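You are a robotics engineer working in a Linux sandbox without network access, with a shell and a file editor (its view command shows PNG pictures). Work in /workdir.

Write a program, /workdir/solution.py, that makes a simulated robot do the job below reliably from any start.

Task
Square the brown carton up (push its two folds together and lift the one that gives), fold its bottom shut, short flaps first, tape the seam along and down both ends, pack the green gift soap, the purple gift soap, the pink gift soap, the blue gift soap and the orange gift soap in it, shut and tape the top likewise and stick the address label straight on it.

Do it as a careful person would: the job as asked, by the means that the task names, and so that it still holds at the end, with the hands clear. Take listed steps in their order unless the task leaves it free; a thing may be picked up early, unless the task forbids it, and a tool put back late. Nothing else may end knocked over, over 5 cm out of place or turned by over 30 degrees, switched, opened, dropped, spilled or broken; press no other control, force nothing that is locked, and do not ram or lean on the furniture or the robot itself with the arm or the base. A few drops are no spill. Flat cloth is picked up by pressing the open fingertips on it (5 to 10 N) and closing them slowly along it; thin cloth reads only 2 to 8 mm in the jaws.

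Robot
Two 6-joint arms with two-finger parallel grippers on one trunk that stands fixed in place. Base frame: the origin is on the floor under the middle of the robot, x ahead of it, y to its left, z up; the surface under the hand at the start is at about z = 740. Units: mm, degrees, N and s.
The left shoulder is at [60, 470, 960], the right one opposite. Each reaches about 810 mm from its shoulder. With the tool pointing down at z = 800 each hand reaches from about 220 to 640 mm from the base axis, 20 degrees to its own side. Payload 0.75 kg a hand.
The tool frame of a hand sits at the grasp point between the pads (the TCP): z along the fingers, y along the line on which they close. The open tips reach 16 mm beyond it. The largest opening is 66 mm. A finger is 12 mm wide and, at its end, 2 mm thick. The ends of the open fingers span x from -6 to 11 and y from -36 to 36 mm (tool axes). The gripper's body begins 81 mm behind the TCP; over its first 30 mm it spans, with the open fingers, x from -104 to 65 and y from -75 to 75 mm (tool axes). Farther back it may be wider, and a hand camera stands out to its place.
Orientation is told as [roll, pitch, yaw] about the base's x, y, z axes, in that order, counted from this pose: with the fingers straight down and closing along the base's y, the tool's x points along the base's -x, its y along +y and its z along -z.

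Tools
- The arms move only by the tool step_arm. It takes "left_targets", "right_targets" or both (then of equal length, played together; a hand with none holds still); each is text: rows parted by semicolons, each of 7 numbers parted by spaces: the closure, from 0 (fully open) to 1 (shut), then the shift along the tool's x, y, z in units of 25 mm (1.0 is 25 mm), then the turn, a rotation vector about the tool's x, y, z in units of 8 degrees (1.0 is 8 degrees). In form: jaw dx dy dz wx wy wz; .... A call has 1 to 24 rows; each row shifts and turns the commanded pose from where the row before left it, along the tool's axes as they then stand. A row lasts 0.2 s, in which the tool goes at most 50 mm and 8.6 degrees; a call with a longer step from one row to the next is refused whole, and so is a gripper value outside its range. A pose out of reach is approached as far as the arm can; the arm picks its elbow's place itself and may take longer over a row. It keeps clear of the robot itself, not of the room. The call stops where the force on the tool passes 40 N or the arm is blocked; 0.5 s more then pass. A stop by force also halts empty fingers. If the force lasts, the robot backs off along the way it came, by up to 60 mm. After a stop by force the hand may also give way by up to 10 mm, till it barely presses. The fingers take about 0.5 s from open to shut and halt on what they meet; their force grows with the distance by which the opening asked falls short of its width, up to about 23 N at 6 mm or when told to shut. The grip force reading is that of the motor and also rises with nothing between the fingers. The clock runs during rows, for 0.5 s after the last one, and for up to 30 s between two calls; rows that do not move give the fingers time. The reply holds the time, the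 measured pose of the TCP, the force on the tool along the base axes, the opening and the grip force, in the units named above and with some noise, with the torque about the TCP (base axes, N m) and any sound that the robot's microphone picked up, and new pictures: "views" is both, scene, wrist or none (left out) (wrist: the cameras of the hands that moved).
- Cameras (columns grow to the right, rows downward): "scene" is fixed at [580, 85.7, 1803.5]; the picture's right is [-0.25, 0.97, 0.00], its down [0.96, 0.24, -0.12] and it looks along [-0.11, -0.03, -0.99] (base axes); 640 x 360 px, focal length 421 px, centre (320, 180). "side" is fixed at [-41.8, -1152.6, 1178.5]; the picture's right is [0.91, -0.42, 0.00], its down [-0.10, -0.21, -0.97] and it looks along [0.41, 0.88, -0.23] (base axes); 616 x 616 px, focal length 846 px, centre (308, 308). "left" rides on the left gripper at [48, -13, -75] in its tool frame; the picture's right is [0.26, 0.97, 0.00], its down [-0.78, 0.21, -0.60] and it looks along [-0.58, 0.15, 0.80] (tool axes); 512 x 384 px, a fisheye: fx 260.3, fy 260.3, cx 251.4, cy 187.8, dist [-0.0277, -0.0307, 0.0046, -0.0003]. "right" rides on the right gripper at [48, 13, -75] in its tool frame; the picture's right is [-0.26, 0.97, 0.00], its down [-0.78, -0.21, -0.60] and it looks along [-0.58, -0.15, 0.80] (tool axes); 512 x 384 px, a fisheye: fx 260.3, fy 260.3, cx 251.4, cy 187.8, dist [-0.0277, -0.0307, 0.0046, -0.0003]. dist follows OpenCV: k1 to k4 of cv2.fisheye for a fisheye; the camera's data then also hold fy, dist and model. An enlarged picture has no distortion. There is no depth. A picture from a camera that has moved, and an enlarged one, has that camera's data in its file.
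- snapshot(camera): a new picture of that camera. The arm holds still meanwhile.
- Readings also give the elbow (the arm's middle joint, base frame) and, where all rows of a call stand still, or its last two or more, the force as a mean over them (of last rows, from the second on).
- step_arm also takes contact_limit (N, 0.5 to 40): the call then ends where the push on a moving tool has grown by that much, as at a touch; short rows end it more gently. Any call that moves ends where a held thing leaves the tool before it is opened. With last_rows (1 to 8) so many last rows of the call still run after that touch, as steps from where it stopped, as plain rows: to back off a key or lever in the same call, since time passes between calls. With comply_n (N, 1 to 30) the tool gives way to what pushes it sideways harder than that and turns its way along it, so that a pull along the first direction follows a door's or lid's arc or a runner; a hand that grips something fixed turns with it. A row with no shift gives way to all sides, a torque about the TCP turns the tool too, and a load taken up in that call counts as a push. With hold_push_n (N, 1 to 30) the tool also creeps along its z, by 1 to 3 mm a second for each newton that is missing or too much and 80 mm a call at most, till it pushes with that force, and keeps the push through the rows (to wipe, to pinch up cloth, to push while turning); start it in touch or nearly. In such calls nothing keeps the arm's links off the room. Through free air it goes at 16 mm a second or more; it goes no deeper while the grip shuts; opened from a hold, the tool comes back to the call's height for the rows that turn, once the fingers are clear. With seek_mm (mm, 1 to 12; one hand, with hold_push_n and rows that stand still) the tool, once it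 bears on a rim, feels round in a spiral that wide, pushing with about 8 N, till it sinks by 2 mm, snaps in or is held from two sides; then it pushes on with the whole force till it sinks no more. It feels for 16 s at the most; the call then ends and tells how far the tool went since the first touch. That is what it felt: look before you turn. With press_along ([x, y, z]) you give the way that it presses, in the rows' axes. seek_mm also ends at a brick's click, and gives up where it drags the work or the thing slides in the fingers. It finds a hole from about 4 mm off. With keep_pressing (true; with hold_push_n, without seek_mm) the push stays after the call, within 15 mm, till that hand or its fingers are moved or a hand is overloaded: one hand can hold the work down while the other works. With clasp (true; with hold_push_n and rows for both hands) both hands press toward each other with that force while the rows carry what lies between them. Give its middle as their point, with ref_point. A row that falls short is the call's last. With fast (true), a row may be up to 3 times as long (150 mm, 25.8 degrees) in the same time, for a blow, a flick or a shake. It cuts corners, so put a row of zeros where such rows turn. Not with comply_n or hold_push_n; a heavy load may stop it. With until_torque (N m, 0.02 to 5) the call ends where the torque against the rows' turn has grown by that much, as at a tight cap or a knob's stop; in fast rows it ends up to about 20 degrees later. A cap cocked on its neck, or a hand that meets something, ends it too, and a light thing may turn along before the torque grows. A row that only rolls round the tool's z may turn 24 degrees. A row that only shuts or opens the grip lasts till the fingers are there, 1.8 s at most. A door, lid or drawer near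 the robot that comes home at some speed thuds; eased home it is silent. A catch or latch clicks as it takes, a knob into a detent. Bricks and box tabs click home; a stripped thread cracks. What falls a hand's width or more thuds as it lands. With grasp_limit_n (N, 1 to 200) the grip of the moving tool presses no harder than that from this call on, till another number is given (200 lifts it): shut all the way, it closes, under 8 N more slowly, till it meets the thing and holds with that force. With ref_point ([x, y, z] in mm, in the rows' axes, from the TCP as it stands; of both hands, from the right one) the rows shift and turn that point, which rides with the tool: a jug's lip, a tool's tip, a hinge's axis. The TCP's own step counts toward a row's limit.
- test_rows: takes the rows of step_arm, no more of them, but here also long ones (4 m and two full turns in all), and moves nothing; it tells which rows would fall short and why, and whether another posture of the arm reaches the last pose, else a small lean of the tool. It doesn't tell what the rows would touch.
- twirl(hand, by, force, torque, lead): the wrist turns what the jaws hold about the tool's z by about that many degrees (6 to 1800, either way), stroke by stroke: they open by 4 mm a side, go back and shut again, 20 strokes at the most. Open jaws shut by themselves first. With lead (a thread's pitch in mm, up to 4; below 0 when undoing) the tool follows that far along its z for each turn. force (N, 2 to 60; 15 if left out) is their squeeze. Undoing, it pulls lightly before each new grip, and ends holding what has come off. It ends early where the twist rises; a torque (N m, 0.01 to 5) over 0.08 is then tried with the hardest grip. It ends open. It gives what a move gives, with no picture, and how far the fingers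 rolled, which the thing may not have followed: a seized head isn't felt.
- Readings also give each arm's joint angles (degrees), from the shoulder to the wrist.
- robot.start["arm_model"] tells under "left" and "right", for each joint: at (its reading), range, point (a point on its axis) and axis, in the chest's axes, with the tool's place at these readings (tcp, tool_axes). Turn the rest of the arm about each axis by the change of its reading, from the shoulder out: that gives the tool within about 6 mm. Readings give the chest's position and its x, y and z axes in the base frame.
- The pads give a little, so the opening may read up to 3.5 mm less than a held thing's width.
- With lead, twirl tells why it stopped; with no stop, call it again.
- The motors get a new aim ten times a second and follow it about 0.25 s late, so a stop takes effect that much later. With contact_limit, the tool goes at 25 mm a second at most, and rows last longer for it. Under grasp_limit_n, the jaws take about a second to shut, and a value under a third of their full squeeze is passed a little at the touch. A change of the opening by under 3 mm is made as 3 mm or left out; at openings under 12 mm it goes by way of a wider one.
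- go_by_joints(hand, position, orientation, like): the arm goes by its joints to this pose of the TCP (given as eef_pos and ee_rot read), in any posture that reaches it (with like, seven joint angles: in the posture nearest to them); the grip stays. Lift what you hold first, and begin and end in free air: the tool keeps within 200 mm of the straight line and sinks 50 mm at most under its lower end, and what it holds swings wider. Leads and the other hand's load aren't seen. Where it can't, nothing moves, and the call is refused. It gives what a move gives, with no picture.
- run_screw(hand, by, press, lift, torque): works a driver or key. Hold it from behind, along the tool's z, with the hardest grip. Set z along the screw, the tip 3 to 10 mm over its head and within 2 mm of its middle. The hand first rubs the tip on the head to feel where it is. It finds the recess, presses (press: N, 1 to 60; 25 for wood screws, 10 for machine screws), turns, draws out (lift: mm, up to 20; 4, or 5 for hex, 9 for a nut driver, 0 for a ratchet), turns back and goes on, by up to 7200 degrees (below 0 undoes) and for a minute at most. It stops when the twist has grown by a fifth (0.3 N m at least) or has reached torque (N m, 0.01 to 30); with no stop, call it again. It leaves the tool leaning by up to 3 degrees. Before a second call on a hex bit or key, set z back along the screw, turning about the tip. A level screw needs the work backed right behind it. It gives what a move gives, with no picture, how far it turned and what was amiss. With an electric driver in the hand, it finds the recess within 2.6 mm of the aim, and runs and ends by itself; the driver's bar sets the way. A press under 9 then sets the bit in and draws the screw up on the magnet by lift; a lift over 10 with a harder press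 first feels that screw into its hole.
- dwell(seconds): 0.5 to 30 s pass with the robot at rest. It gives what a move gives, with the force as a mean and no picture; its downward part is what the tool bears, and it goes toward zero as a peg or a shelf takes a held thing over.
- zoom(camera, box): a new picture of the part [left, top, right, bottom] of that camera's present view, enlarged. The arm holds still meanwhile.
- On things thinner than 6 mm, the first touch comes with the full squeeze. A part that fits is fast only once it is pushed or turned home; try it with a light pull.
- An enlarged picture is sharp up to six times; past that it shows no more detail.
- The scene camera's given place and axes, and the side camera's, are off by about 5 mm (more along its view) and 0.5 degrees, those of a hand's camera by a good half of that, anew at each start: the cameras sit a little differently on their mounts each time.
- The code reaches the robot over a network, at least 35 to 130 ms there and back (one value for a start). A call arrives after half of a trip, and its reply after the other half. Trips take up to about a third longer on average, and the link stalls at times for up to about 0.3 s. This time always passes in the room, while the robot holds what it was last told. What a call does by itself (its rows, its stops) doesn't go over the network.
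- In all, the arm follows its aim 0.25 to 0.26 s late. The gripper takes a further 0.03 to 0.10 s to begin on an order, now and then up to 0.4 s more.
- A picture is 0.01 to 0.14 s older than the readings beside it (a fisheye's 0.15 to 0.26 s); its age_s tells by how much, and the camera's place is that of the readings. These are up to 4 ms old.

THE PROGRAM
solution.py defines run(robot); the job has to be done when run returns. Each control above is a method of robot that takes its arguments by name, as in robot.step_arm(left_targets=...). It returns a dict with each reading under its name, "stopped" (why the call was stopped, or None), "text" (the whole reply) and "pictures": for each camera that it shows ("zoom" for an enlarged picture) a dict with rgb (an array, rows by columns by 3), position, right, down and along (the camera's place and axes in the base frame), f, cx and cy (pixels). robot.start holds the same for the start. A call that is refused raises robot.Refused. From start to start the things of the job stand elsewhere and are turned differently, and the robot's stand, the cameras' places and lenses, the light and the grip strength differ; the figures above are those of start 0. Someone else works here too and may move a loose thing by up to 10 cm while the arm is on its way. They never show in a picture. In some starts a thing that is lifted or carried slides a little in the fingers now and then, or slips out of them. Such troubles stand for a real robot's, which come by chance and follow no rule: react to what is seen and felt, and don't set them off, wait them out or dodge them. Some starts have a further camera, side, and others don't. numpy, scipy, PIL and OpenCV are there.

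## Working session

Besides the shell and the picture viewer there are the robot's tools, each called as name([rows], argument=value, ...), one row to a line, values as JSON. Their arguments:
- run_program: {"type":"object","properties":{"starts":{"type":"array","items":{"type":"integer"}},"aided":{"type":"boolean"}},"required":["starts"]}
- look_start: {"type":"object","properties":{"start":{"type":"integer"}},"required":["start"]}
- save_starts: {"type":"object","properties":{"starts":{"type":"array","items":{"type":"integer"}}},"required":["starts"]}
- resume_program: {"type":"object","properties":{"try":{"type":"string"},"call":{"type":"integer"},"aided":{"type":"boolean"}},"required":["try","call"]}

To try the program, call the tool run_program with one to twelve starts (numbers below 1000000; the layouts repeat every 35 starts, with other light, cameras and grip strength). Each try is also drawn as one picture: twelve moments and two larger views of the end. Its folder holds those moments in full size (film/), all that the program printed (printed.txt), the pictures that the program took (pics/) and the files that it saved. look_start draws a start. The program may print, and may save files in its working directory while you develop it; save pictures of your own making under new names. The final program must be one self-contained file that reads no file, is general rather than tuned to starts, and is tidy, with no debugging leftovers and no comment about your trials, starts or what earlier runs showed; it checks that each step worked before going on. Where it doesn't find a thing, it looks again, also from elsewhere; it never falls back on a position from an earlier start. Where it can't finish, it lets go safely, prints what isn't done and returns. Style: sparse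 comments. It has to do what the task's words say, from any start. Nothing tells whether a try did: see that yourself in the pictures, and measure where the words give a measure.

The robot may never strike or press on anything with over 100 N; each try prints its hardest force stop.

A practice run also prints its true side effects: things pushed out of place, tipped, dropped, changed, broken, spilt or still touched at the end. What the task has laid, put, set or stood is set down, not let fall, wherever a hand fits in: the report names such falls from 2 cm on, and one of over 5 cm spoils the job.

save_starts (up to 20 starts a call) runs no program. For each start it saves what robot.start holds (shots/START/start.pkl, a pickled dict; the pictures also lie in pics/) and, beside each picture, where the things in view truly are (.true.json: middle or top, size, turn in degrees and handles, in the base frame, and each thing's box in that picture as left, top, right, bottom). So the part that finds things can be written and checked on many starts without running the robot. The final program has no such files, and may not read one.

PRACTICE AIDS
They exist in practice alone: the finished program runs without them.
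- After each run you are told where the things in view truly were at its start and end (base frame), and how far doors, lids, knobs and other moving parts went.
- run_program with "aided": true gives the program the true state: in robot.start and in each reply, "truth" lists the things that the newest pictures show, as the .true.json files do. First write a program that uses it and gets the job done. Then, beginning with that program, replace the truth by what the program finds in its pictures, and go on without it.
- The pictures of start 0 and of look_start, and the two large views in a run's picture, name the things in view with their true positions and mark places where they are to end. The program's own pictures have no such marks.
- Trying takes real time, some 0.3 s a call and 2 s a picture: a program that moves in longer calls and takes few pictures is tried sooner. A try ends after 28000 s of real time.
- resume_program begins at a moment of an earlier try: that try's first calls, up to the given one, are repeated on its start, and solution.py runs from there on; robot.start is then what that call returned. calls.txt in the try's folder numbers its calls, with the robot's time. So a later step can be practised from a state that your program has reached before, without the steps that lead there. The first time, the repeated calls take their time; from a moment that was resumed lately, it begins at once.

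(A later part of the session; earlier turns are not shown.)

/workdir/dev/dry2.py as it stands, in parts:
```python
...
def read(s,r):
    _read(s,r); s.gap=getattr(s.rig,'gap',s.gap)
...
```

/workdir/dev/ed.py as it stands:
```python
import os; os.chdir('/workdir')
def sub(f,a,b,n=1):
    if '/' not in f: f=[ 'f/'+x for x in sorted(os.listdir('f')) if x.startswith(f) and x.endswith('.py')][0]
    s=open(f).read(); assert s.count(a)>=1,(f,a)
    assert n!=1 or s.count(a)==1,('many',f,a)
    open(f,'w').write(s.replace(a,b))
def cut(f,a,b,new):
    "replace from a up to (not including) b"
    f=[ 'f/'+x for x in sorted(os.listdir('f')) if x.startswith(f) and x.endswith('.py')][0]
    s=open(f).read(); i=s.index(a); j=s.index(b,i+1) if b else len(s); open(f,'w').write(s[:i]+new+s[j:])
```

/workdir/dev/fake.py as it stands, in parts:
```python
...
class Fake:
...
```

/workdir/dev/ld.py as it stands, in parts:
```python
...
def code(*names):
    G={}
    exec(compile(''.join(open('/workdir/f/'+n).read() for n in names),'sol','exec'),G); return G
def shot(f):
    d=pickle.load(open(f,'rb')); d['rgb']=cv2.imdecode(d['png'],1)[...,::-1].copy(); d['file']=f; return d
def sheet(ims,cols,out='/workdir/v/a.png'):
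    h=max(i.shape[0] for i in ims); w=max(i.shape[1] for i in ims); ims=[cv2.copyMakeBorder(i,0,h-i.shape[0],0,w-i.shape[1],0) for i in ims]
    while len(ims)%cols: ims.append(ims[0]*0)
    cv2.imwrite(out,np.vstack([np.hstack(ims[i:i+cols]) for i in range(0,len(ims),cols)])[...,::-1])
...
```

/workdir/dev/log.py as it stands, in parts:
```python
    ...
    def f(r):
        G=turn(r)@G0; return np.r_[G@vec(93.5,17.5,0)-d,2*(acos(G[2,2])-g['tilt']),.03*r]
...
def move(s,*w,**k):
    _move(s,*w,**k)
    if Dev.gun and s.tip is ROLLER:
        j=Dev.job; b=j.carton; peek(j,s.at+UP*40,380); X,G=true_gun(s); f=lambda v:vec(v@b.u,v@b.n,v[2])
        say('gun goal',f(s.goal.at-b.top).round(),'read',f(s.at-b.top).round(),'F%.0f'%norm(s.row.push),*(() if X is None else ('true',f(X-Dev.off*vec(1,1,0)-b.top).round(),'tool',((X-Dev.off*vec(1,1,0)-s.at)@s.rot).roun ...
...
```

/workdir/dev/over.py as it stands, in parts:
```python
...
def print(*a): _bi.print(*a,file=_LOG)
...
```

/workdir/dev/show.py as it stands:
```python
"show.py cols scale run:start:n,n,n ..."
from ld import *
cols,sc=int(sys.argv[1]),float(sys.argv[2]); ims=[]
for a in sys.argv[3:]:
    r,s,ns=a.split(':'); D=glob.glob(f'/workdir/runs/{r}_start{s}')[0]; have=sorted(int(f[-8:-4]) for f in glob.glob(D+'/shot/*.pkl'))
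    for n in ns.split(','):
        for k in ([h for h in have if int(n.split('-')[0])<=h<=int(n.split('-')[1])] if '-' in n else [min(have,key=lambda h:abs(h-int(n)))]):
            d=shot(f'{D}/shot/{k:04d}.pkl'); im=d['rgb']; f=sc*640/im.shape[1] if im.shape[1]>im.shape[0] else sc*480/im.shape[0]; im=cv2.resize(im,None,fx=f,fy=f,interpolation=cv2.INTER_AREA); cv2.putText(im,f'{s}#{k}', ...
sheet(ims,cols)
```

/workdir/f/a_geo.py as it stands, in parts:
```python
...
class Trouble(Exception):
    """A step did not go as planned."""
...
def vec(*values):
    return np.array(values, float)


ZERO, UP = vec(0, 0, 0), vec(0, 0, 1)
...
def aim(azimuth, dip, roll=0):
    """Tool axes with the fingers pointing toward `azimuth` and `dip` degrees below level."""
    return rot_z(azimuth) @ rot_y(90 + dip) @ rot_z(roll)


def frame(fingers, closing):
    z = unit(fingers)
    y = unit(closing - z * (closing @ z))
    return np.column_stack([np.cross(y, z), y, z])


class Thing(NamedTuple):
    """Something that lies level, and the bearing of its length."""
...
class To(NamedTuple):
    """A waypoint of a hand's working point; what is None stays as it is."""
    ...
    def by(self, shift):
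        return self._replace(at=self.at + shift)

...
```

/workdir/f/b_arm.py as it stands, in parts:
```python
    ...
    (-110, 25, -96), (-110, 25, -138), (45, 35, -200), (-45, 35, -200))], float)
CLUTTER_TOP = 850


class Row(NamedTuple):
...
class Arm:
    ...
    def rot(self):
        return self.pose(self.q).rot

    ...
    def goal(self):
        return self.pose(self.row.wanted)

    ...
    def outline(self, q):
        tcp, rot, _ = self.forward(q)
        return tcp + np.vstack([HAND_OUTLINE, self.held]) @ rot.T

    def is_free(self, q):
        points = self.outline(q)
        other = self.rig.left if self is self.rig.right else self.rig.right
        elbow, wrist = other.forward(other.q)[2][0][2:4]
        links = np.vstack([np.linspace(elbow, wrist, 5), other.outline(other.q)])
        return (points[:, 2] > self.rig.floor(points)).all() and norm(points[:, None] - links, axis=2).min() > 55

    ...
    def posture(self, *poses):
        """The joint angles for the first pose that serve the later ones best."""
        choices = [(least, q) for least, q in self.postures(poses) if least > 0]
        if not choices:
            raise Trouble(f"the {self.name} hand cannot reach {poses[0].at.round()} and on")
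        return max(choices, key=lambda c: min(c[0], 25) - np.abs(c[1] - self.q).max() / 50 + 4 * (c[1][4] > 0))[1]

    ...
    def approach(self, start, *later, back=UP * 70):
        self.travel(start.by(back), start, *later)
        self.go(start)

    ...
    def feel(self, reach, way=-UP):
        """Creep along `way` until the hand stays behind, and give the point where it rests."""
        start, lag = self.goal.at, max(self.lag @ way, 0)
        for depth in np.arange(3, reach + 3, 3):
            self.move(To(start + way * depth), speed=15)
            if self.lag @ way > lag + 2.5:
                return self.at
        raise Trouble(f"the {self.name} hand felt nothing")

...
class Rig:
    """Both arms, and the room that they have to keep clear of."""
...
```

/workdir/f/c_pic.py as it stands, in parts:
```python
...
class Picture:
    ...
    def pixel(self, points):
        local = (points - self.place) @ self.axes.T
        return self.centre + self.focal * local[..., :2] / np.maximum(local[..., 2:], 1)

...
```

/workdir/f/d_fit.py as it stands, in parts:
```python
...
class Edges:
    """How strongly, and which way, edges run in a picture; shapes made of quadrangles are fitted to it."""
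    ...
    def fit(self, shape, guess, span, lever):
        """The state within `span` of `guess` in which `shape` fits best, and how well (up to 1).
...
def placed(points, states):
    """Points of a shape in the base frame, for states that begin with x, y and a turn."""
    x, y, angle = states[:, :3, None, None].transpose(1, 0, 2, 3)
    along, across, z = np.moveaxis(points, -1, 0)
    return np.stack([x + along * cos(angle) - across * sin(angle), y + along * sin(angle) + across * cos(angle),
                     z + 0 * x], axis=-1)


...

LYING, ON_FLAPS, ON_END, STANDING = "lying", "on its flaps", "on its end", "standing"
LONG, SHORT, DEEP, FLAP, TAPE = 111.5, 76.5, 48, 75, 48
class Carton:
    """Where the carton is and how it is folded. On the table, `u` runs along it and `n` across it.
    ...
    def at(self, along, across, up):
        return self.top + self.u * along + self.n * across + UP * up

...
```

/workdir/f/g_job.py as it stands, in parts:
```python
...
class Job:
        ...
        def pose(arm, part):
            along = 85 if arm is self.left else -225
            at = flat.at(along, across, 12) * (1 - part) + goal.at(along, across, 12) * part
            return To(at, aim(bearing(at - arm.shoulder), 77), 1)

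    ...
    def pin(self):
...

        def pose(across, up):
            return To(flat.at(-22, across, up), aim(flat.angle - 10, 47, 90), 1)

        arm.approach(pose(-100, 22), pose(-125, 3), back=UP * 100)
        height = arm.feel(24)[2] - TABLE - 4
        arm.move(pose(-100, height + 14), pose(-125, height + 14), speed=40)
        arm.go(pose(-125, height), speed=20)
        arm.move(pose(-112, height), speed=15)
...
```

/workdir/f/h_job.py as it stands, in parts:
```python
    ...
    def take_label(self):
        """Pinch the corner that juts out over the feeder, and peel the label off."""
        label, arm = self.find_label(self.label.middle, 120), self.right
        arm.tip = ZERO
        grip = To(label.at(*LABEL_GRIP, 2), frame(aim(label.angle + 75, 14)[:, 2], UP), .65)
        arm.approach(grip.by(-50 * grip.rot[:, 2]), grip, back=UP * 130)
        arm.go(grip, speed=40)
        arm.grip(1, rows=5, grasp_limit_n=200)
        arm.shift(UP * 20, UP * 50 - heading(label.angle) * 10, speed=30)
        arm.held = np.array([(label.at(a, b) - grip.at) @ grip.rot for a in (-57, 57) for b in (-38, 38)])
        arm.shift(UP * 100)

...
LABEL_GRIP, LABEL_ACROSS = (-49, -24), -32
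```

```bash
cd /workdir && head -30 runs/111_start64/log.txt | cut -c1-220; cat dev/all.sh; cat dev/dry2.py | head -80
```

```text
#0 == 0 find the things t0 real0
#42 label (array([-66., -55.]), np.float64(-1.0))
#44 look lying [425  -8   1   2   0   0   0   0] moved [  5 -21   1]  w? b[? ? ? ?] t[? ? ? ?]
#46 zero [-1.2 -0.1  0.   1.2  1.5  1. ] [ 0.2 -0.1 -0.   0.9 -1.4  2.7] bounds 212 -279 185 Thing(middle=array([574. , -82.7, 740. ]), angle=np.float64(8.0)) n 9
#46 == 1 square the carton t83 real99
#65 look lying [433  22   8   2   0   0   0   0] moved [2 1 0] true-est [-1.8 -5.9 -1.1] w? b[? 0 0 0] t[? 0 ? 0]
#71 felt left [338.7 -14.2 762.5]
#72 NOTE left hand out of reach, approached as far as the arm can: row 6 (row 6: the arm would meet the robot's body; short by 6.0 mm and 0.0 degrees)
#73 NOTE left hand out of reach, approached as far as the arm can: row 1 (row 1: the arm would meet the robot's body; short by 12.0 mm and 1.0 degrees)
#74 NOTE left hand out of reach, approached as far as the arm can: row 1 (row 1: the arm would meet the robot's body; short by 4.0 mm and 1.0 degrees)
#77 TROUBLE the finger missed the ledge ['square:1048', 'g:1695', 'pin:1093'] l[325. -11. 765.] gap0.0 r[ 256. -704. 1163.] gap0.0
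#79 w? b[0 0 0 0] t[? 0 0 0]
#80 NOTE left hand out of reach, approached as far as the arm can: row 2 (row 2: the arm would meet the robot's body; short by 11.0 mm and 1.0 degrees)
#84 look lying [433  22   8   2   1   0   0   4] moved [0 0 0] true-est [-1.9 -6.  -1.1] w? b[0 0 0 0] t[? 0 0 ?]
#92 felt left [337.8 -14.2 751.3]
#93 NOTE left hand out of reach, approached as far as the arm can: row 5 (row 5: the arm would meet the robot's body; short by 3.0 mm and 0.0 degrees)
#94 NOTE left hand out of reach, approached as far as the arm can: row 2 (row 2: the arm would meet the robot's body; short by 4.0 mm and 0.0 degrees)
#98 TROUBLE the finger missed the ledge ['square:1048', 'g:1695', 'pin:1093'] l[330. -14. 751.] gap0.0 r[ 256. -704. 1163.] gap0.0
#100 w? b[0 0 -0 0] t[? 0 0 0]
#101 NOTE left hand out of reach, approached as far as the arm can: row 2 (row 2: the arm would meet the robot's body; short by 11.0 mm and 1.0 degrees)
#103 NOTE left hand out of reach, approached as far as the arm can: row 1 (row 1: the arm would meet the robot's body; short by 12.0 mm and 1.0 degrees)
#107 look lying [432  23   8   3   2   0   0   1] moved [-2  1  0] true-est [-1.7 -5.6 -2.2] w? b[0 0 -0 0] t[? 0 0 ?]
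#117 felt left [336.3 -13.6 751. ]
#118 NOTE left hand out of reach, approached as far as the arm can: row 5 (row 5: the arm would meet the robot's body; short by 4.0 mm and 0.0 degrees)
#120 NOTE left hand out of reach, approached as far as the arm can: row 1 (row 1: the arm would meet the robot's body; short by 9.0 mm and 1.0 degrees)
#123 TROUBLE the finger missed the ledge ['square:1048', 'g:1695', 'pin:1093'] l[331. -22. 751.] gap0.0 r[ 256. -704. 1163.] gap0.0
#125 w? b[0 0 -0 0] t[? 0 0 -0]
#126 NOTE left hand out of reach, approached as far as the arm can: row 2 (row 2: the arm would meet the robot's body; short by 10.0 mm and 1.0 degrees)
#126 FAILED Trouble('the finger missed the ledge') ['attempt:961', 'told:1719', 'square:1048', 'g:1695', 'pin:1093']
#128 w? b[0 0 -0 0] t[? 0 0 ?]
#!/bin/bash
cd /workdir/dev; export OMP_NUM_THREADS=1
python3 dry2.py $(seq 0 17) > /tmp/d1.txt 2>&1 & python3 dry2.py $(seq 18 34) > /tmp/d2.txt 2>&1; wait; cat /tmp/d1.txt /tmp/d2.txt | cut -c1-260
"kinematic dry run of the job over layouts: python3 dry2.py [-v] layouts..."
from ld import *
from lay import layout
from fake import Fake
import traceback,os
G=code(*sorted(f for f in os.listdir('/workdir/f') if f.endswith('.py'))); globals().update(G)
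B=pickle.load(open('/workdir/dev/bounds.pkl','rb'))
def bounds(i):
    E,c,a=B[i]; lx=layout(i)['label'][0]
    if i in (9,16,17,21,34): E=min((208,258,308),key=lambda e:abs(lx-e-118)); c=(E+(355 if i==34 else 378),c[1],740)
    return E,Thing(vec(*c),a)
G['SAG'][:]=0; G['STICTION'][:]=0; G['STICTION_LOADED'][:]=0; G['STIFFNESS'][:]*=1e3
class Dry(Job):
    stage=''
    def look(s,expected=None,*_,**k):
        if expected is not None and not hasattr(s,'edge'): expected=Carton(LYING,s.L['c'],s.L['yaw']+90,2)
        s.carton=s.rig.carton=expected or s.carton; s.rig.tuck(); return s.carton
    def find_label(s,*a): return Thing(vec(*s.L['label'],824),s.L.get('lyaw',-90)+90)
    def find_gun(s): return Thing(s.label.at(0,109,-46),s.label.angle)
    def find_soaps(s): return {k:Thing(vec(*c,779),y) for k,(c,y) in s.L['soaps'].items()}
Eye.survey=lambda s:None
G['refined']=lambda p,t,*a:t; G['taped_part']=lambda *a:1; G['find_label']=lambda p,near,span,angle:Thing(near,angle)
def feel(s,reach,way=-UP): z=752 if s.side<0 else 741.5; s.move(To(level(s.at,z))); return s.at
Arm.feel=feel
_read=Arm.read
def read(s,r):
    _read(s,r); s.gap=getattr(s.rig,'gap',s.gap)
Arm.read=read
GAPS=dict(take_soap=49,stand_up=3,take_gun=21,splay=3,drag=3,pack=49,take_label=.5)
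def wrapstage(n):
    f=getattr(Job,n)
    def g(s,*a,**k):
        old=s.stage; s.stage=n; s.rig.gap=GAPS.get(n,getattr(s.rig,'gap',0)); r=f(s,*a,**k); s.stage=old; return r
    setattr(Dry,n,g)
ST='slide pin lift_fold stand_up fold_short_flaps fold_long_flaps hold_shut take_gun run_tape put_gun clasp splay pack drag hold_short_flaps fold_top take_label lay_label press_label'.split()
for n in ST:
    if hasattr(Job,n): wrapstage(n)
if os.path.exists('/workdir/dev/dry_extra.py'): exec(open('/workdir/dev/dry_extra.py').read())
GUNPTS=ROLLER+np.array([(128+53*cos(a)-232.5,29+53*sin(a)+33,z) for a in range(0,360,30) for z in (-29,29)])@GUN_IN_HAND.T
V='-v' in sys.argv; ids=[int(a) for a in sys.argv[1:] if a[0]!='-'] or range(35)
for i in ids:
    r=Fake(i,G); j=Dry(r); j.L=layout(i); G['find_bounds']=lambda *a:bounds(i); W={}
    def watch(h,q):
        a=r.A[h]; p,R,(P,_)=a.forward(q); o=p+(np.vstack([HAND_OUTLINE,GUNPTS]) if j.stage=='run_tape' and h=='right' else HAND_OUTLINE)@R.T; w=W.setdefault((j.stage,h[0]),[0,999,999,999,999])
        if j.stage==os.environ.get('DRAW'): TRACE.append(o)
        low=o[o[:,2]<839]; w[0]=max(w[0],norm(P[3]-P[0])); w[1]=min(w[1],margin(q)); w[2]=min(w[2],abs(q[4]))
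        w[3]=min(w[3],low[:,0].min()-185 if len(low) else 999); w[4]=min(w[4],((o[:,2]-740)*.72-j.rig.card.ahead(o)+999*((o[:,1]<getattr(j,'right_bound',0)+5)|(o[:,1]>getattr(j,'right_bound',0)+490))).min())
    r.watch=watch; r.both=lambda:hands_apart(r,j.stage); msg=''
    try:
        for step in STEPS: step(j) if callable(step) else getattr(j,step)()
    except Trouble as t: msg=f'FAIL {j.stage}: {t}'+(traceback.format_exc() if V else '')
    bad=[f"{k[0][:12]}.{k[1]}:"+','.join(n+f'{v:.0f}' for n,v,b in zip(('w','m','s','deck','card'),w,(w[0]>564,w[1]<3,w[2]<6,w[3]<0,w[4]<5)) if b or V) for k,w in W.items() if V or w[0]>564 or w[1]<3 or w[2]<6 or w[3]<0 or w[4]<5]
    print(i,f't{r.t:.0f}',('\n  ' if V else ' ').join(bad),'|',*[f'{k[0][:9]}.{k[1]}{v:.0f}' for k,v in LEAN.items() if v>4],'| near',*[f'{k[:11]}{v:.0f}' for k,v in NEAR.items() if v<30],msg); '-w' in sys.argv and print(*[(k,v) for k,v in WHERE.items() if NEAR[k]<30],sep='\n'); LEAN.clear(); NEAR.clear()
    if TRACE:
        pic=Picture(r.start['pictures']['scene']); im=cv2.resize(pic.rgb,None,fx=2,fy=2); P=np.vstack(TRACE); TRACE.clear(); c=j.rig.card
        gap=(P[:,2]-740)*.72-c.ahead(P)
        for p in pic.pixel(P[gap<3]): cv2.circle(im,tuple((2*p).astype(int).tolist()),2,(255,0,0),-1)
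        for p in pic.pixel(np.array([c.at(0,y) for y in range(-300,300,10)])): cv2.circle(im,tuple((2*p).astype(int).tolist()),1,(0,255,255),-1)
        m=(2*pic.pixel(c.at(-60,-100))).astype(int); im=im[max(m[1]-200,0):m[1]+200,max(m[0]-280,0):m[0]+280].copy(); cv2.putText(im,str(i),(4,16),0,.55,(255,255,0),2)
        globals().setdefault('IMS',[]).append(im); sheet(IMS,3)
```

```bash
cd /workdir && grep -n -A30 "== 17" runs/111_start55/log.txt | cut -c1-200 | head -40; python3 dev/show.py 3 0.8 111:55:760-800
```

```text
155:#749 == 17 stick the label on t1398 real2194
156-#750 label (array([-0., -0.]), np.float64(1.3))
157-#758 gap 2.0 lag [-0.1 -0.7 -1. ]
158-#769 label (array([ 22., -30.]), np.float64(-5.0))
159-#778 NOTE right hand out of reach, approached as far as the arm can: row 6 (row 6: the arm would meet the robot's body; short by 4.0 mm and 0.0 degrees)
160-#780 NOTE right hand out of reach, approached as far as the arm can: row 1 (row 1: the arm would meet the robot's body; short by 10.0 mm and 0.0 degrees)
161-#784 look standi [ 383 -100   48   91   90   90   90   90] moved [0 0 0] true-est [ 3.2 -3.  -1. ] 1 w88 b[? ? ? 90] t[90 90 89 90]
162-#785 label None
163-#786 label None
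164-#791 label None
165-#791 TROUBLE the label was not found ['stick_label:1534', 'press_label:1572', 'find_label:1016', 'find:618'] l[ 295.  701. 1220.] gap0.0 r[ 207. -643. 1094.] gap65.8
166-#793 w? b[? 90 90 ?] t[? 90 89 90]
167-#795 look standi [ 383 -100   48   92   87   97   50   40] moved [0 0 0]  w? b[? ? ? ?] t[? ? ? ?]
168-#796 label None
169-#797 label None
170-#798 NOTE heard: thud
171-#801 label None
172-#801 TROUBLE the label was not found ['stick_label:1532', 'take_label:1538', 'find_label:1016', 'find:618'] l[ 295.  701. 1220.] gap0.0 r[ 199. -631. 1086.] gap65.8
173-#803 w? b[? 90 90 ?] t[? 90 89 ?]
174-#805 look standi [ 383 -100   47   92   96  104   50   40] moved [0 0 0]  w? b[? ? ? ?] t[? ? ? ?]
175-#806 label None
176-#807 label None
177-#811 label None
178-#811 TROUBLE the label was not found ['stick_label:1532', 'take_label:1538', 'find_label:1016', 'find:618'] l[ 295.  701. 1220.] gap0.0 r[ 197. -633. 1084.] gap65.8
179-#813 w? b[? 90 90 ?] t[? 90 89 ?]
180-#815 look standi [ 383 -100   48   92   95   90   50   41] moved [0 0 0]  w? b[? ? ? ?] t[? ? ? ?]
181-#816 label None
182-#817 label None
183-#821 label None
184-#821 TROUBLE the label was not found ['stick_label:1532', 'take_label:1538', 'find_label:1016', 'find:618'] l[ 295.  701. 1220.] gap0.0 r[ 198. -632. 1087.] gap65.8
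185-#823 w? b[? 90 90 ?] t[? 90 89 ?]
```

View /workdir/v/a.png

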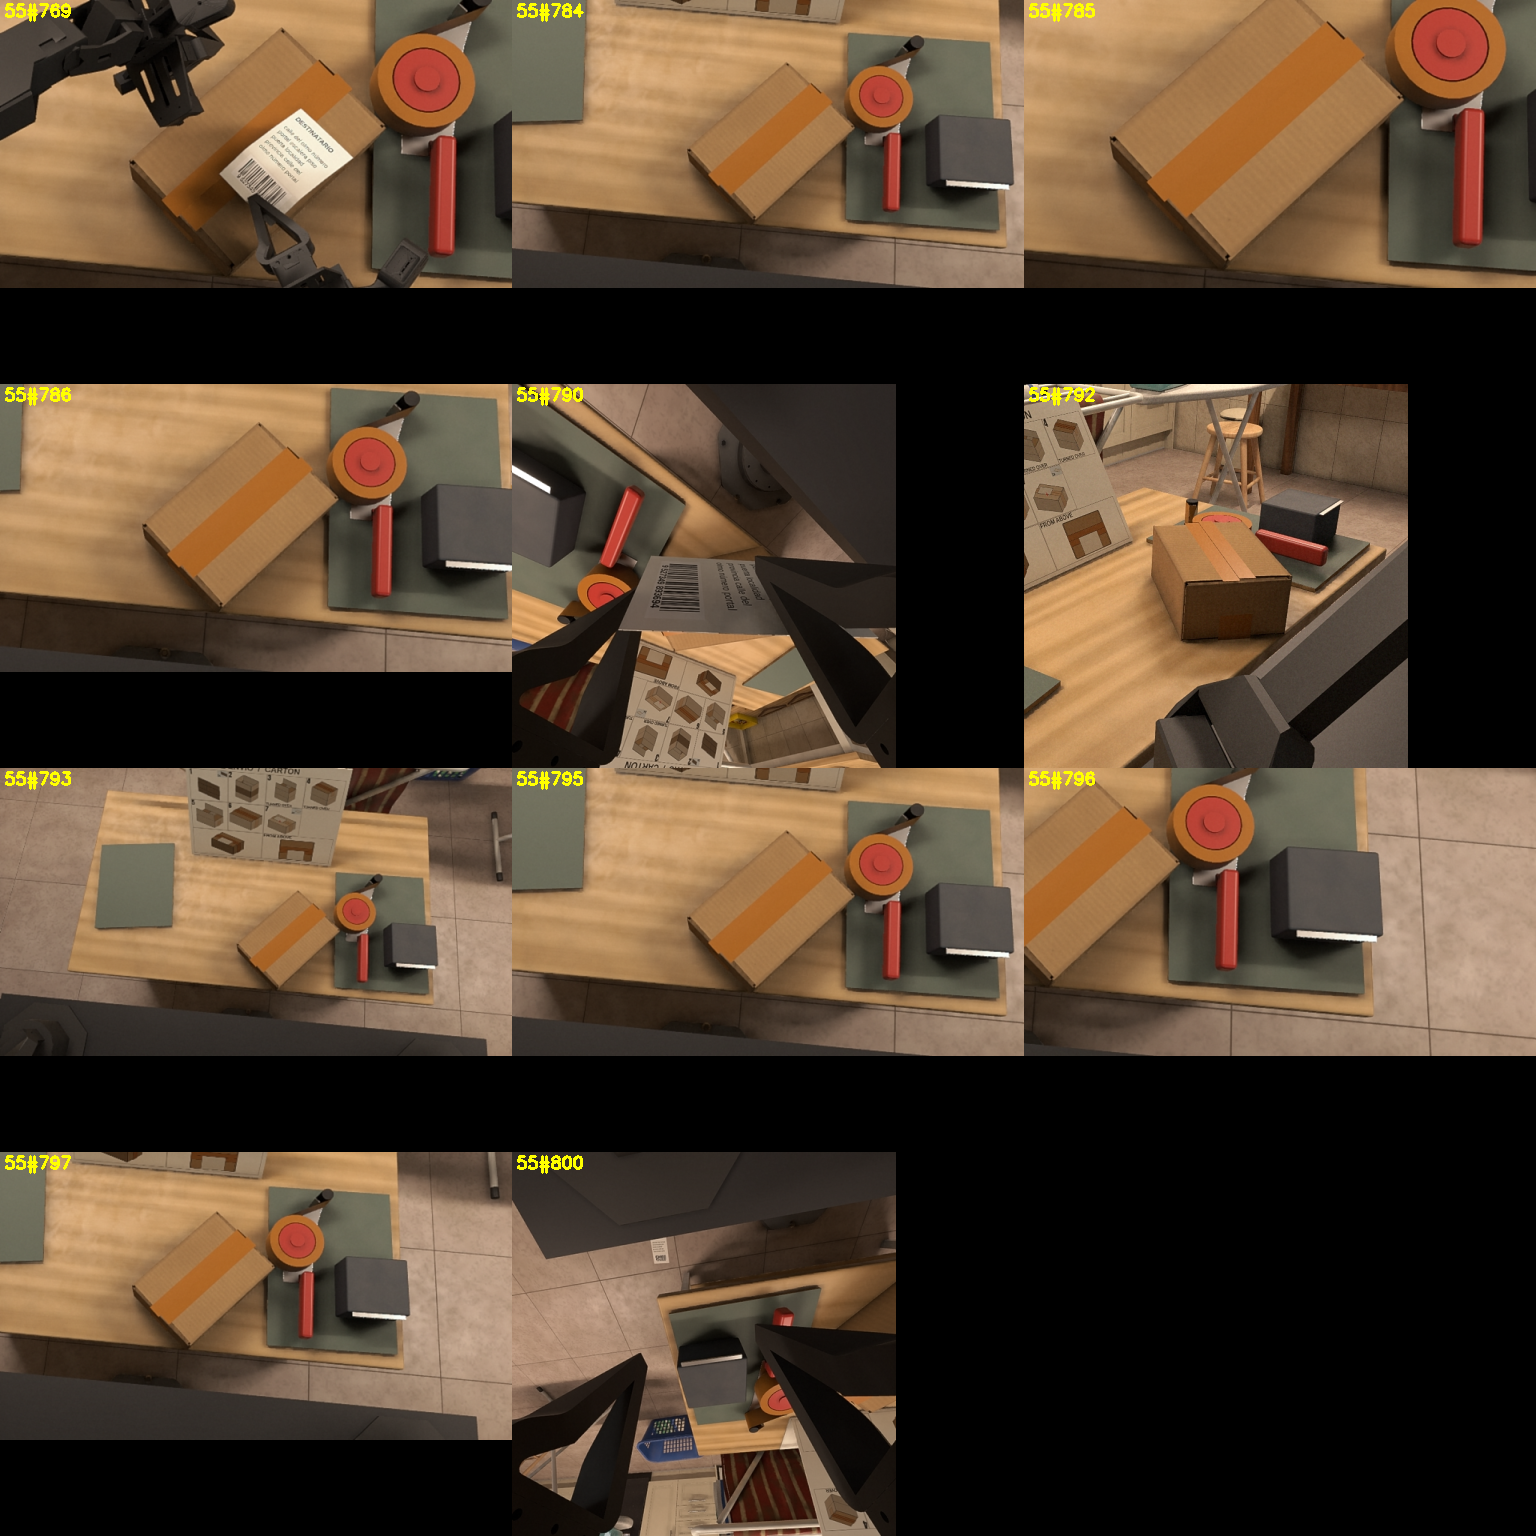

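```bash
cd /workdir; grep -n -A16 "== 17" runs/111_start61/log.txt | cut -c1-200 | head -40
```

```text
210:#939 == 17 stick the label on t1741 real2912
211-#940 label (array([ 0., -0.]), np.float64(1.2))
212-#947 gap 1.8 lag [ 0.5 -1.2 -3. ]
213-#957 label None
214-#957 TROUBLE the label is not in the jaws ['stick_label:1533', 'lay_label:1558'] l[457.  72. 934.] gap0.0 r[320. -16. 886.] gap0.2
215-#959 w88 b[90 ? 90 ?] t[90 90 90 90]
216-#964 look standi [389  10  61  92  87  92  45  45] moved [-1  0  0] true-est [ 3.5 -3.  -1. ] 2 w88 b[90 ? 90 ?] t[90 90 90 90]
217-#965 label None
218-#966 label None
219-#971 label None
220-#971 TROUBLE the label was not found ['stick_label:1532', 'take_label:1538', 'find_label:1016', 'find:618'] l[ 301.  676. 1194.] gap0.0 r[ 199. -639. 1095.] gap65.9
221-#973 w? b[? ? ? ?] t[? ? 90 ?]
222-#975 look standi [389  11  61  92  88  96  45  45] moved [0 0 0]  w? b[? ? ? ?] t[? ? ? ?]
223-#976 label None
224-#977 label None
225-#981 label None
226-#981 TROUBLE the label was not found ['stick_label:1532', 'take_label:1538', 'find_label:1016', 'find:618'] l[ 301.  676. 1194.] gap0.0 r[ 202. -638. 1093.] gap65.9
```

```bash
cd /workdir/dev && cat ld.py && cat > t_lab.py <<'E'
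from ld import *
G=code(*sorted(f for f in os.listdir('/workdir/f') if f.endswith('.py'))); globals().update(G)
ims=[]
for s,n,m,st in ((55,769,784,(383,-100,48)),(61,957,964,(389,10,61))):
    D=f'/workdir/runs/111_start{s}'; d=shot(f'{D}/shot/{n:04d}.pkl'); e=shot(f'{D}/shot/{m:04d}.pkl')['meta']['error']; p=Picture(d,e)
    box=Carton(STANDING,st,st[2]); goal=Thing(box.at(0,LABEL_ACROSS,14+35),box.angle-90); im=d['rgb'].copy()
    cv2.polylines(im,[p.pixel(np.array([goal.at(a,b) for a,b in((-57,-38),(57,-38),(57,38),(-57,38))])).astype(np.int32)],True,(0,255,0),1)
    cv2.circle(im,tuple(p.pixel(goal.at(*LABEL_GRIP)).astype(int).tolist()),4,(255,0,0),-1)
    cv2.polylines(im,[p.pixel(np.array([box.at(a,b,0) for a,b in((-111,-76),(111,-76),(111,76),(-111,76))])).astype(np.int32)],True,(0,255,255),1)
    ims.append(im); print(p.place,im.shape,[(t['name'],t.get('centre'),t.get('tilt')) for t in d['truth'] if 'label' in t['name']])
sheet(ims,2)
E
python3 t_lab.py; sed -n 755,786p ../runs/111_start55/calls.txt | cut -c1-150
```

```text
import sys,glob,pickle,numpy as np,cv2
def code(*names):
    G={}
    exec(compile(''.join(open('/workdir/f/'+n).read() for n in names),'sol','exec'),G); return G
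def shot(f):
    d=pickle.load(open(f,'rb')); d['rgb']=cv2.imdecode(d['png'],1)[...,::-1].copy(); d['file']=f; return d
def sheet(ims,cols,out='/workdir/v/a.png'):
    h=max(i.shape[0] for i in ims); w=max(i.shape[1] for i in ims); ims=[cv2.copyMakeBorder(i,0,h-i.shape[0],0,w-i.shape[1],0) for i in ims]
    while len(ims)%cols: ims.append(ims[0]*0)
    cv2.imwrite(out,np.vstack([np.hstack(ims[i:i+cols]) for i in range(0,len(ims),cols)])[...,::-1])
np.set_printoptions(precision=1,suppress=True,linewidth=170)
def old(run,n):
    import json
    f=f'/workdir/runs/{run}_start20/pics/{n:03d}_zoom'; d=json.load(open(f+'.json')); d['rgb']=cv2.imread(f+'.png')[...,::-1].copy(); return d
def draw(G,pic,quads,im=None,col=(0,255,255),txt=None):
    im=pic.rgb.copy() if im is None else im; E=G['Edges'].__new__(G['Edges']); E.picture=pic
    a,b,t=E.visible(quads); c=quads.reshape(-1,3)
    for p in pic.pixel(c[a]+(c[b]-c[a])*t): cv2.circle(im,(int(round(p[0])),int(round(p[1]))),1,col,-1)
    if txt: cv2.putText(im,txt,(102,16),0,.55,(255,255,0),2)
    return im
def overviews():
    import json
    O={}
    for s in (30,5,13,22):
        f=f'/workdir/runs/104_start{s}/pics/'; n=sorted(glob.glob(f+'*scene.png'))[1][:-4]; d=json.load(open(n+'.json')); d['rgb']=cv2.imread(n+'.png')[...,::-1].copy(); O[s]=d
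    for r in sorted(glob.glob('/workdir/runs/1*_start*')):
        for f in sorted(glob.glob(r+'/shot/000*.pkl')):
            d=shot(f)
            if d['camera']=='scene' and d['f']<500: O[int(r.split('start')[1])]=d; break
    return O
import os; os.path.exists('/workdir/v/a.png') and os.remove('/workdir/v/a.png')
[ 153.2  -32.6 1837.9] (360, 640, 3) [('address label', [358.0, -130.0, 875.0], 17)]
[ 119.4  139.4 1808.5] (360, 640, 3) [('address label', [373.0, -26.0, 873.0], 17)]
755 1412.5 s step_arm
756 1414.5 s step_arm
757 1415.5 s step_arm
758 1417.4 s step_arm
759 1420.6 s step_arm
760 1422.2 s step_arm
761 1427.7 s step_arm
762 1429.3 s step_arm
763 1434.8 s step_arm
764 1440.3 s step_arm
765 1441.4 s step_arm
766 1443.0 s step_arm
767 1444.0 s step_arm
768 1445.0 s step_arm
769 1445.1 s zoom
770 1447.8 s step_arm
771 1448.9 s step_arm
772 1449.9 s step_arm
773 1451.9 s step_arm
774 1452.9 s step_arm
775 1454.0 s step_arm
776 1455.6 s step_arm
777 1457.0 s step_arm
778 1458.9 s step_arm
779 1461.5 s step_arm
780 1462.3 s step_arm
781 1463.6 s go_by_joints
782 1469.0 s step_arm
783 1470.8 s step_arm
784 1470.9 s zoom
785 1473.0 s zoom
786 1473.2 s zoom
```

View /workdir/v/a.png

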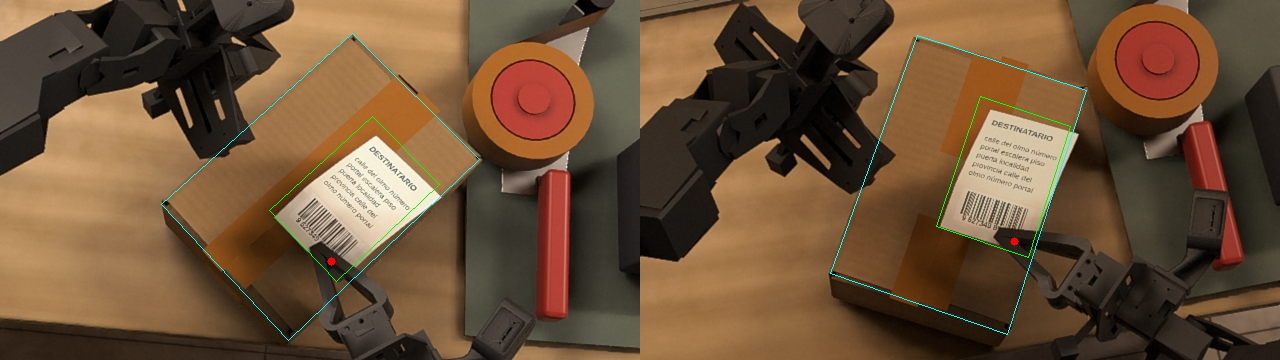

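```bash
cd /workdir && cat > /tmp/e.py <<'E'
import sys; sys.path.insert(0,'/workdir/dev')
from ed import *
sub('b','CLUTTER_TOP = 850\n','CLUTTER_TOP = 850\nDECK_FRONT, DECK_TOP = 176, 845\n')
sub('b','''    def is_free(self, q):''','''    def clears_deck(self, pose):
        """The robot keeps the hand off its own deck, and goes by its readings in that."""
        points = self.outline(self.posture(pose) - self.zero)
        return not any((points[:, 0] < DECK_FRONT) & (points[:, 2] < DECK_TOP))

    def is_free(self, q):''')
cut('b','        start, lag = self.goal.at, max(self.lag @ way, 0)','        raise Trouble(f"the {self.name} hand felt nothing")','''        start, lag, touch = self.goal.at, max(self.lag @ way, 0), None
        for depth in np.arange(3, reach + 6, 3):
            self.move(To(start + way * depth), speed=15)
            if touch is not None and self.lag @ way > lag + 4:
                return touch
            touch = self.at if self.lag @ way > lag + 2.5 else None
''')
sub('g','''        def pose(across, up):
            return To(flat.at(-22, across, up), aim(flat.angle - 10, 47, 90), 1)

        arm.approach(pose(-100, 22), pose(-125, 3), back=UP * 100)''','''        def pose(across, up):
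            return To(flat.at(-22, across, up), aim(flat.angle - 10, dip, 90), 1)

        for dip in range(47, 63, 3):
            if arm.clears_deck(pose(-125, 3)):
                break
        arm.approach(pose(-100, 22), pose(-125, 3), back=UP * 100)''')
sub('h','''        grip = To(label.at(*LABEL_GRIP, 2), frame(aim(label.angle + 75, 14)[:, 2], UP), .65)
        arm.approach(grip.by(-50 * grip.rot[:, 2]), grip, back=UP * 130)''','''        for azimuth in range(75, 100, 5):
            grip = To(label.at(*LABEL_GRIP, 2), frame(aim(label.angle + azimuth, 14)[:, 2], UP), .65)
            if arm.clears_deck(grip.by(-50 * grip.rot[:, 2])):
                break
        arm.approach(grip.by(-50 * grip.rot[:, 2]), grip, back=UP * 130)''')
E
python3 /tmp/e.py; cd dev; cat > t_deck.py <<'E'
from ld import *
from fake import Fake
G=code(*sorted(f for f in os.listdir('/workdir/f') if f.endswith('.py'))); globals().update(G)
r=Rig(Fake(29,G)); a=r.left
for az,dip in ((0,47),(-15,47),(-30,47),(-15,42),(-15,55),(-30,55),(-15,63)):
    print(az,dip,min(x for x in range(270,360) if a.clears_deck(To(vec(x,0,745),aim(az,dip,90)))))
a=r.right; a.tip=ZERO
for az in (60,75,90):
    try: print(az,min(x for x in range(215,360) if a.clears_deck(To(vec(x,-490,826),frame(aim(az,14)[:,2],UP)))))
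    except Trouble as t: print(az,t)
E
python3 t_deck.py; cat probe.py | head -50
```

```text
0 47 309
-15 47 324
-30 47 338
-15 42 332
-15 55 305
-30 55 305
-15 63 298
60 317
75 272
90 241

import re
def drive(robot):
    job=Job(robot); rig=job.rig
    for arm in rig.arms:
        d=arm.q+vec(0,-12,12,0,0,0); arm.jump(d,d)
    rig.tuck()
    def probe(arm,pose,tag):
        a=arm.goal; way=[pose.by(vec(110,0,60)),pose.by(vec(110,0,0)),pose.by(vec(-70,0,0))]; rows=[]
        for b in way:
            p,q=(w.at-w.rot@arm.tip for w in (a,b)); rows.append(' '.join(f'{v:.4f}' for v in (1,*a.rot.T@(q-p)/25,*turn_between(a.rot,b.rot)/8))); a=b
        t=robot.test_rows(**{arm.name+'_targets':';'.join(rows)})['text']
        m=re.findall(r'row (\d)[^;]*body; short by ([\d.]+)',t); o=(np.vstack([HAND_OUTLINE])-arm.tip)@pose.rot.T+pose.at; low=o[o[:,2]<839]
        lim=pose.at[0]-70+float(m[-1][1]) if m else None
        print(tag,'limit',lim,'model',None if not len(low) or lim is None else round(low[:,0].min()-pose.at[0]+lim),'' if m and len(m)==1 else t[:160])
    arm=job.left; arm.travel(To(vec(430,0,900),aim(-20,47,90),1))
    for az,dip in ((0,47),(-15,47),(-30,47),(-45,47),(-60,47),(-15,42),(-15,55),(-30,55),(-15,63)):
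        probe(arm,To(vec(320,0,746),aim(az,dip,90)),f'pin {az} {dip}')
    probe(arm,To(vec(320,0,746),aim(-15,47,-90)),'pin flipped')
    rig.tuck(); arm=job.right; arm.tip=ZERO; arm.travel(To(vec(400,-450,960),frame(aim(75,14)[:,2],UP),1))
    for az,dip in ((75,14),(90,14),(60,14),(75,25)):
        probe(arm,To(vec(270,-450,826),frame(aim(az,dip)[:,2],UP)),f'label {az} {dip}')
    for az,dip in ((35,14),(50,14),(65,14),(35,22)):
        probe(arm,To(vec(330,-120,849),frame(aim(az,dip)[:,2],UP)),f'lay {az} {dip}')
```

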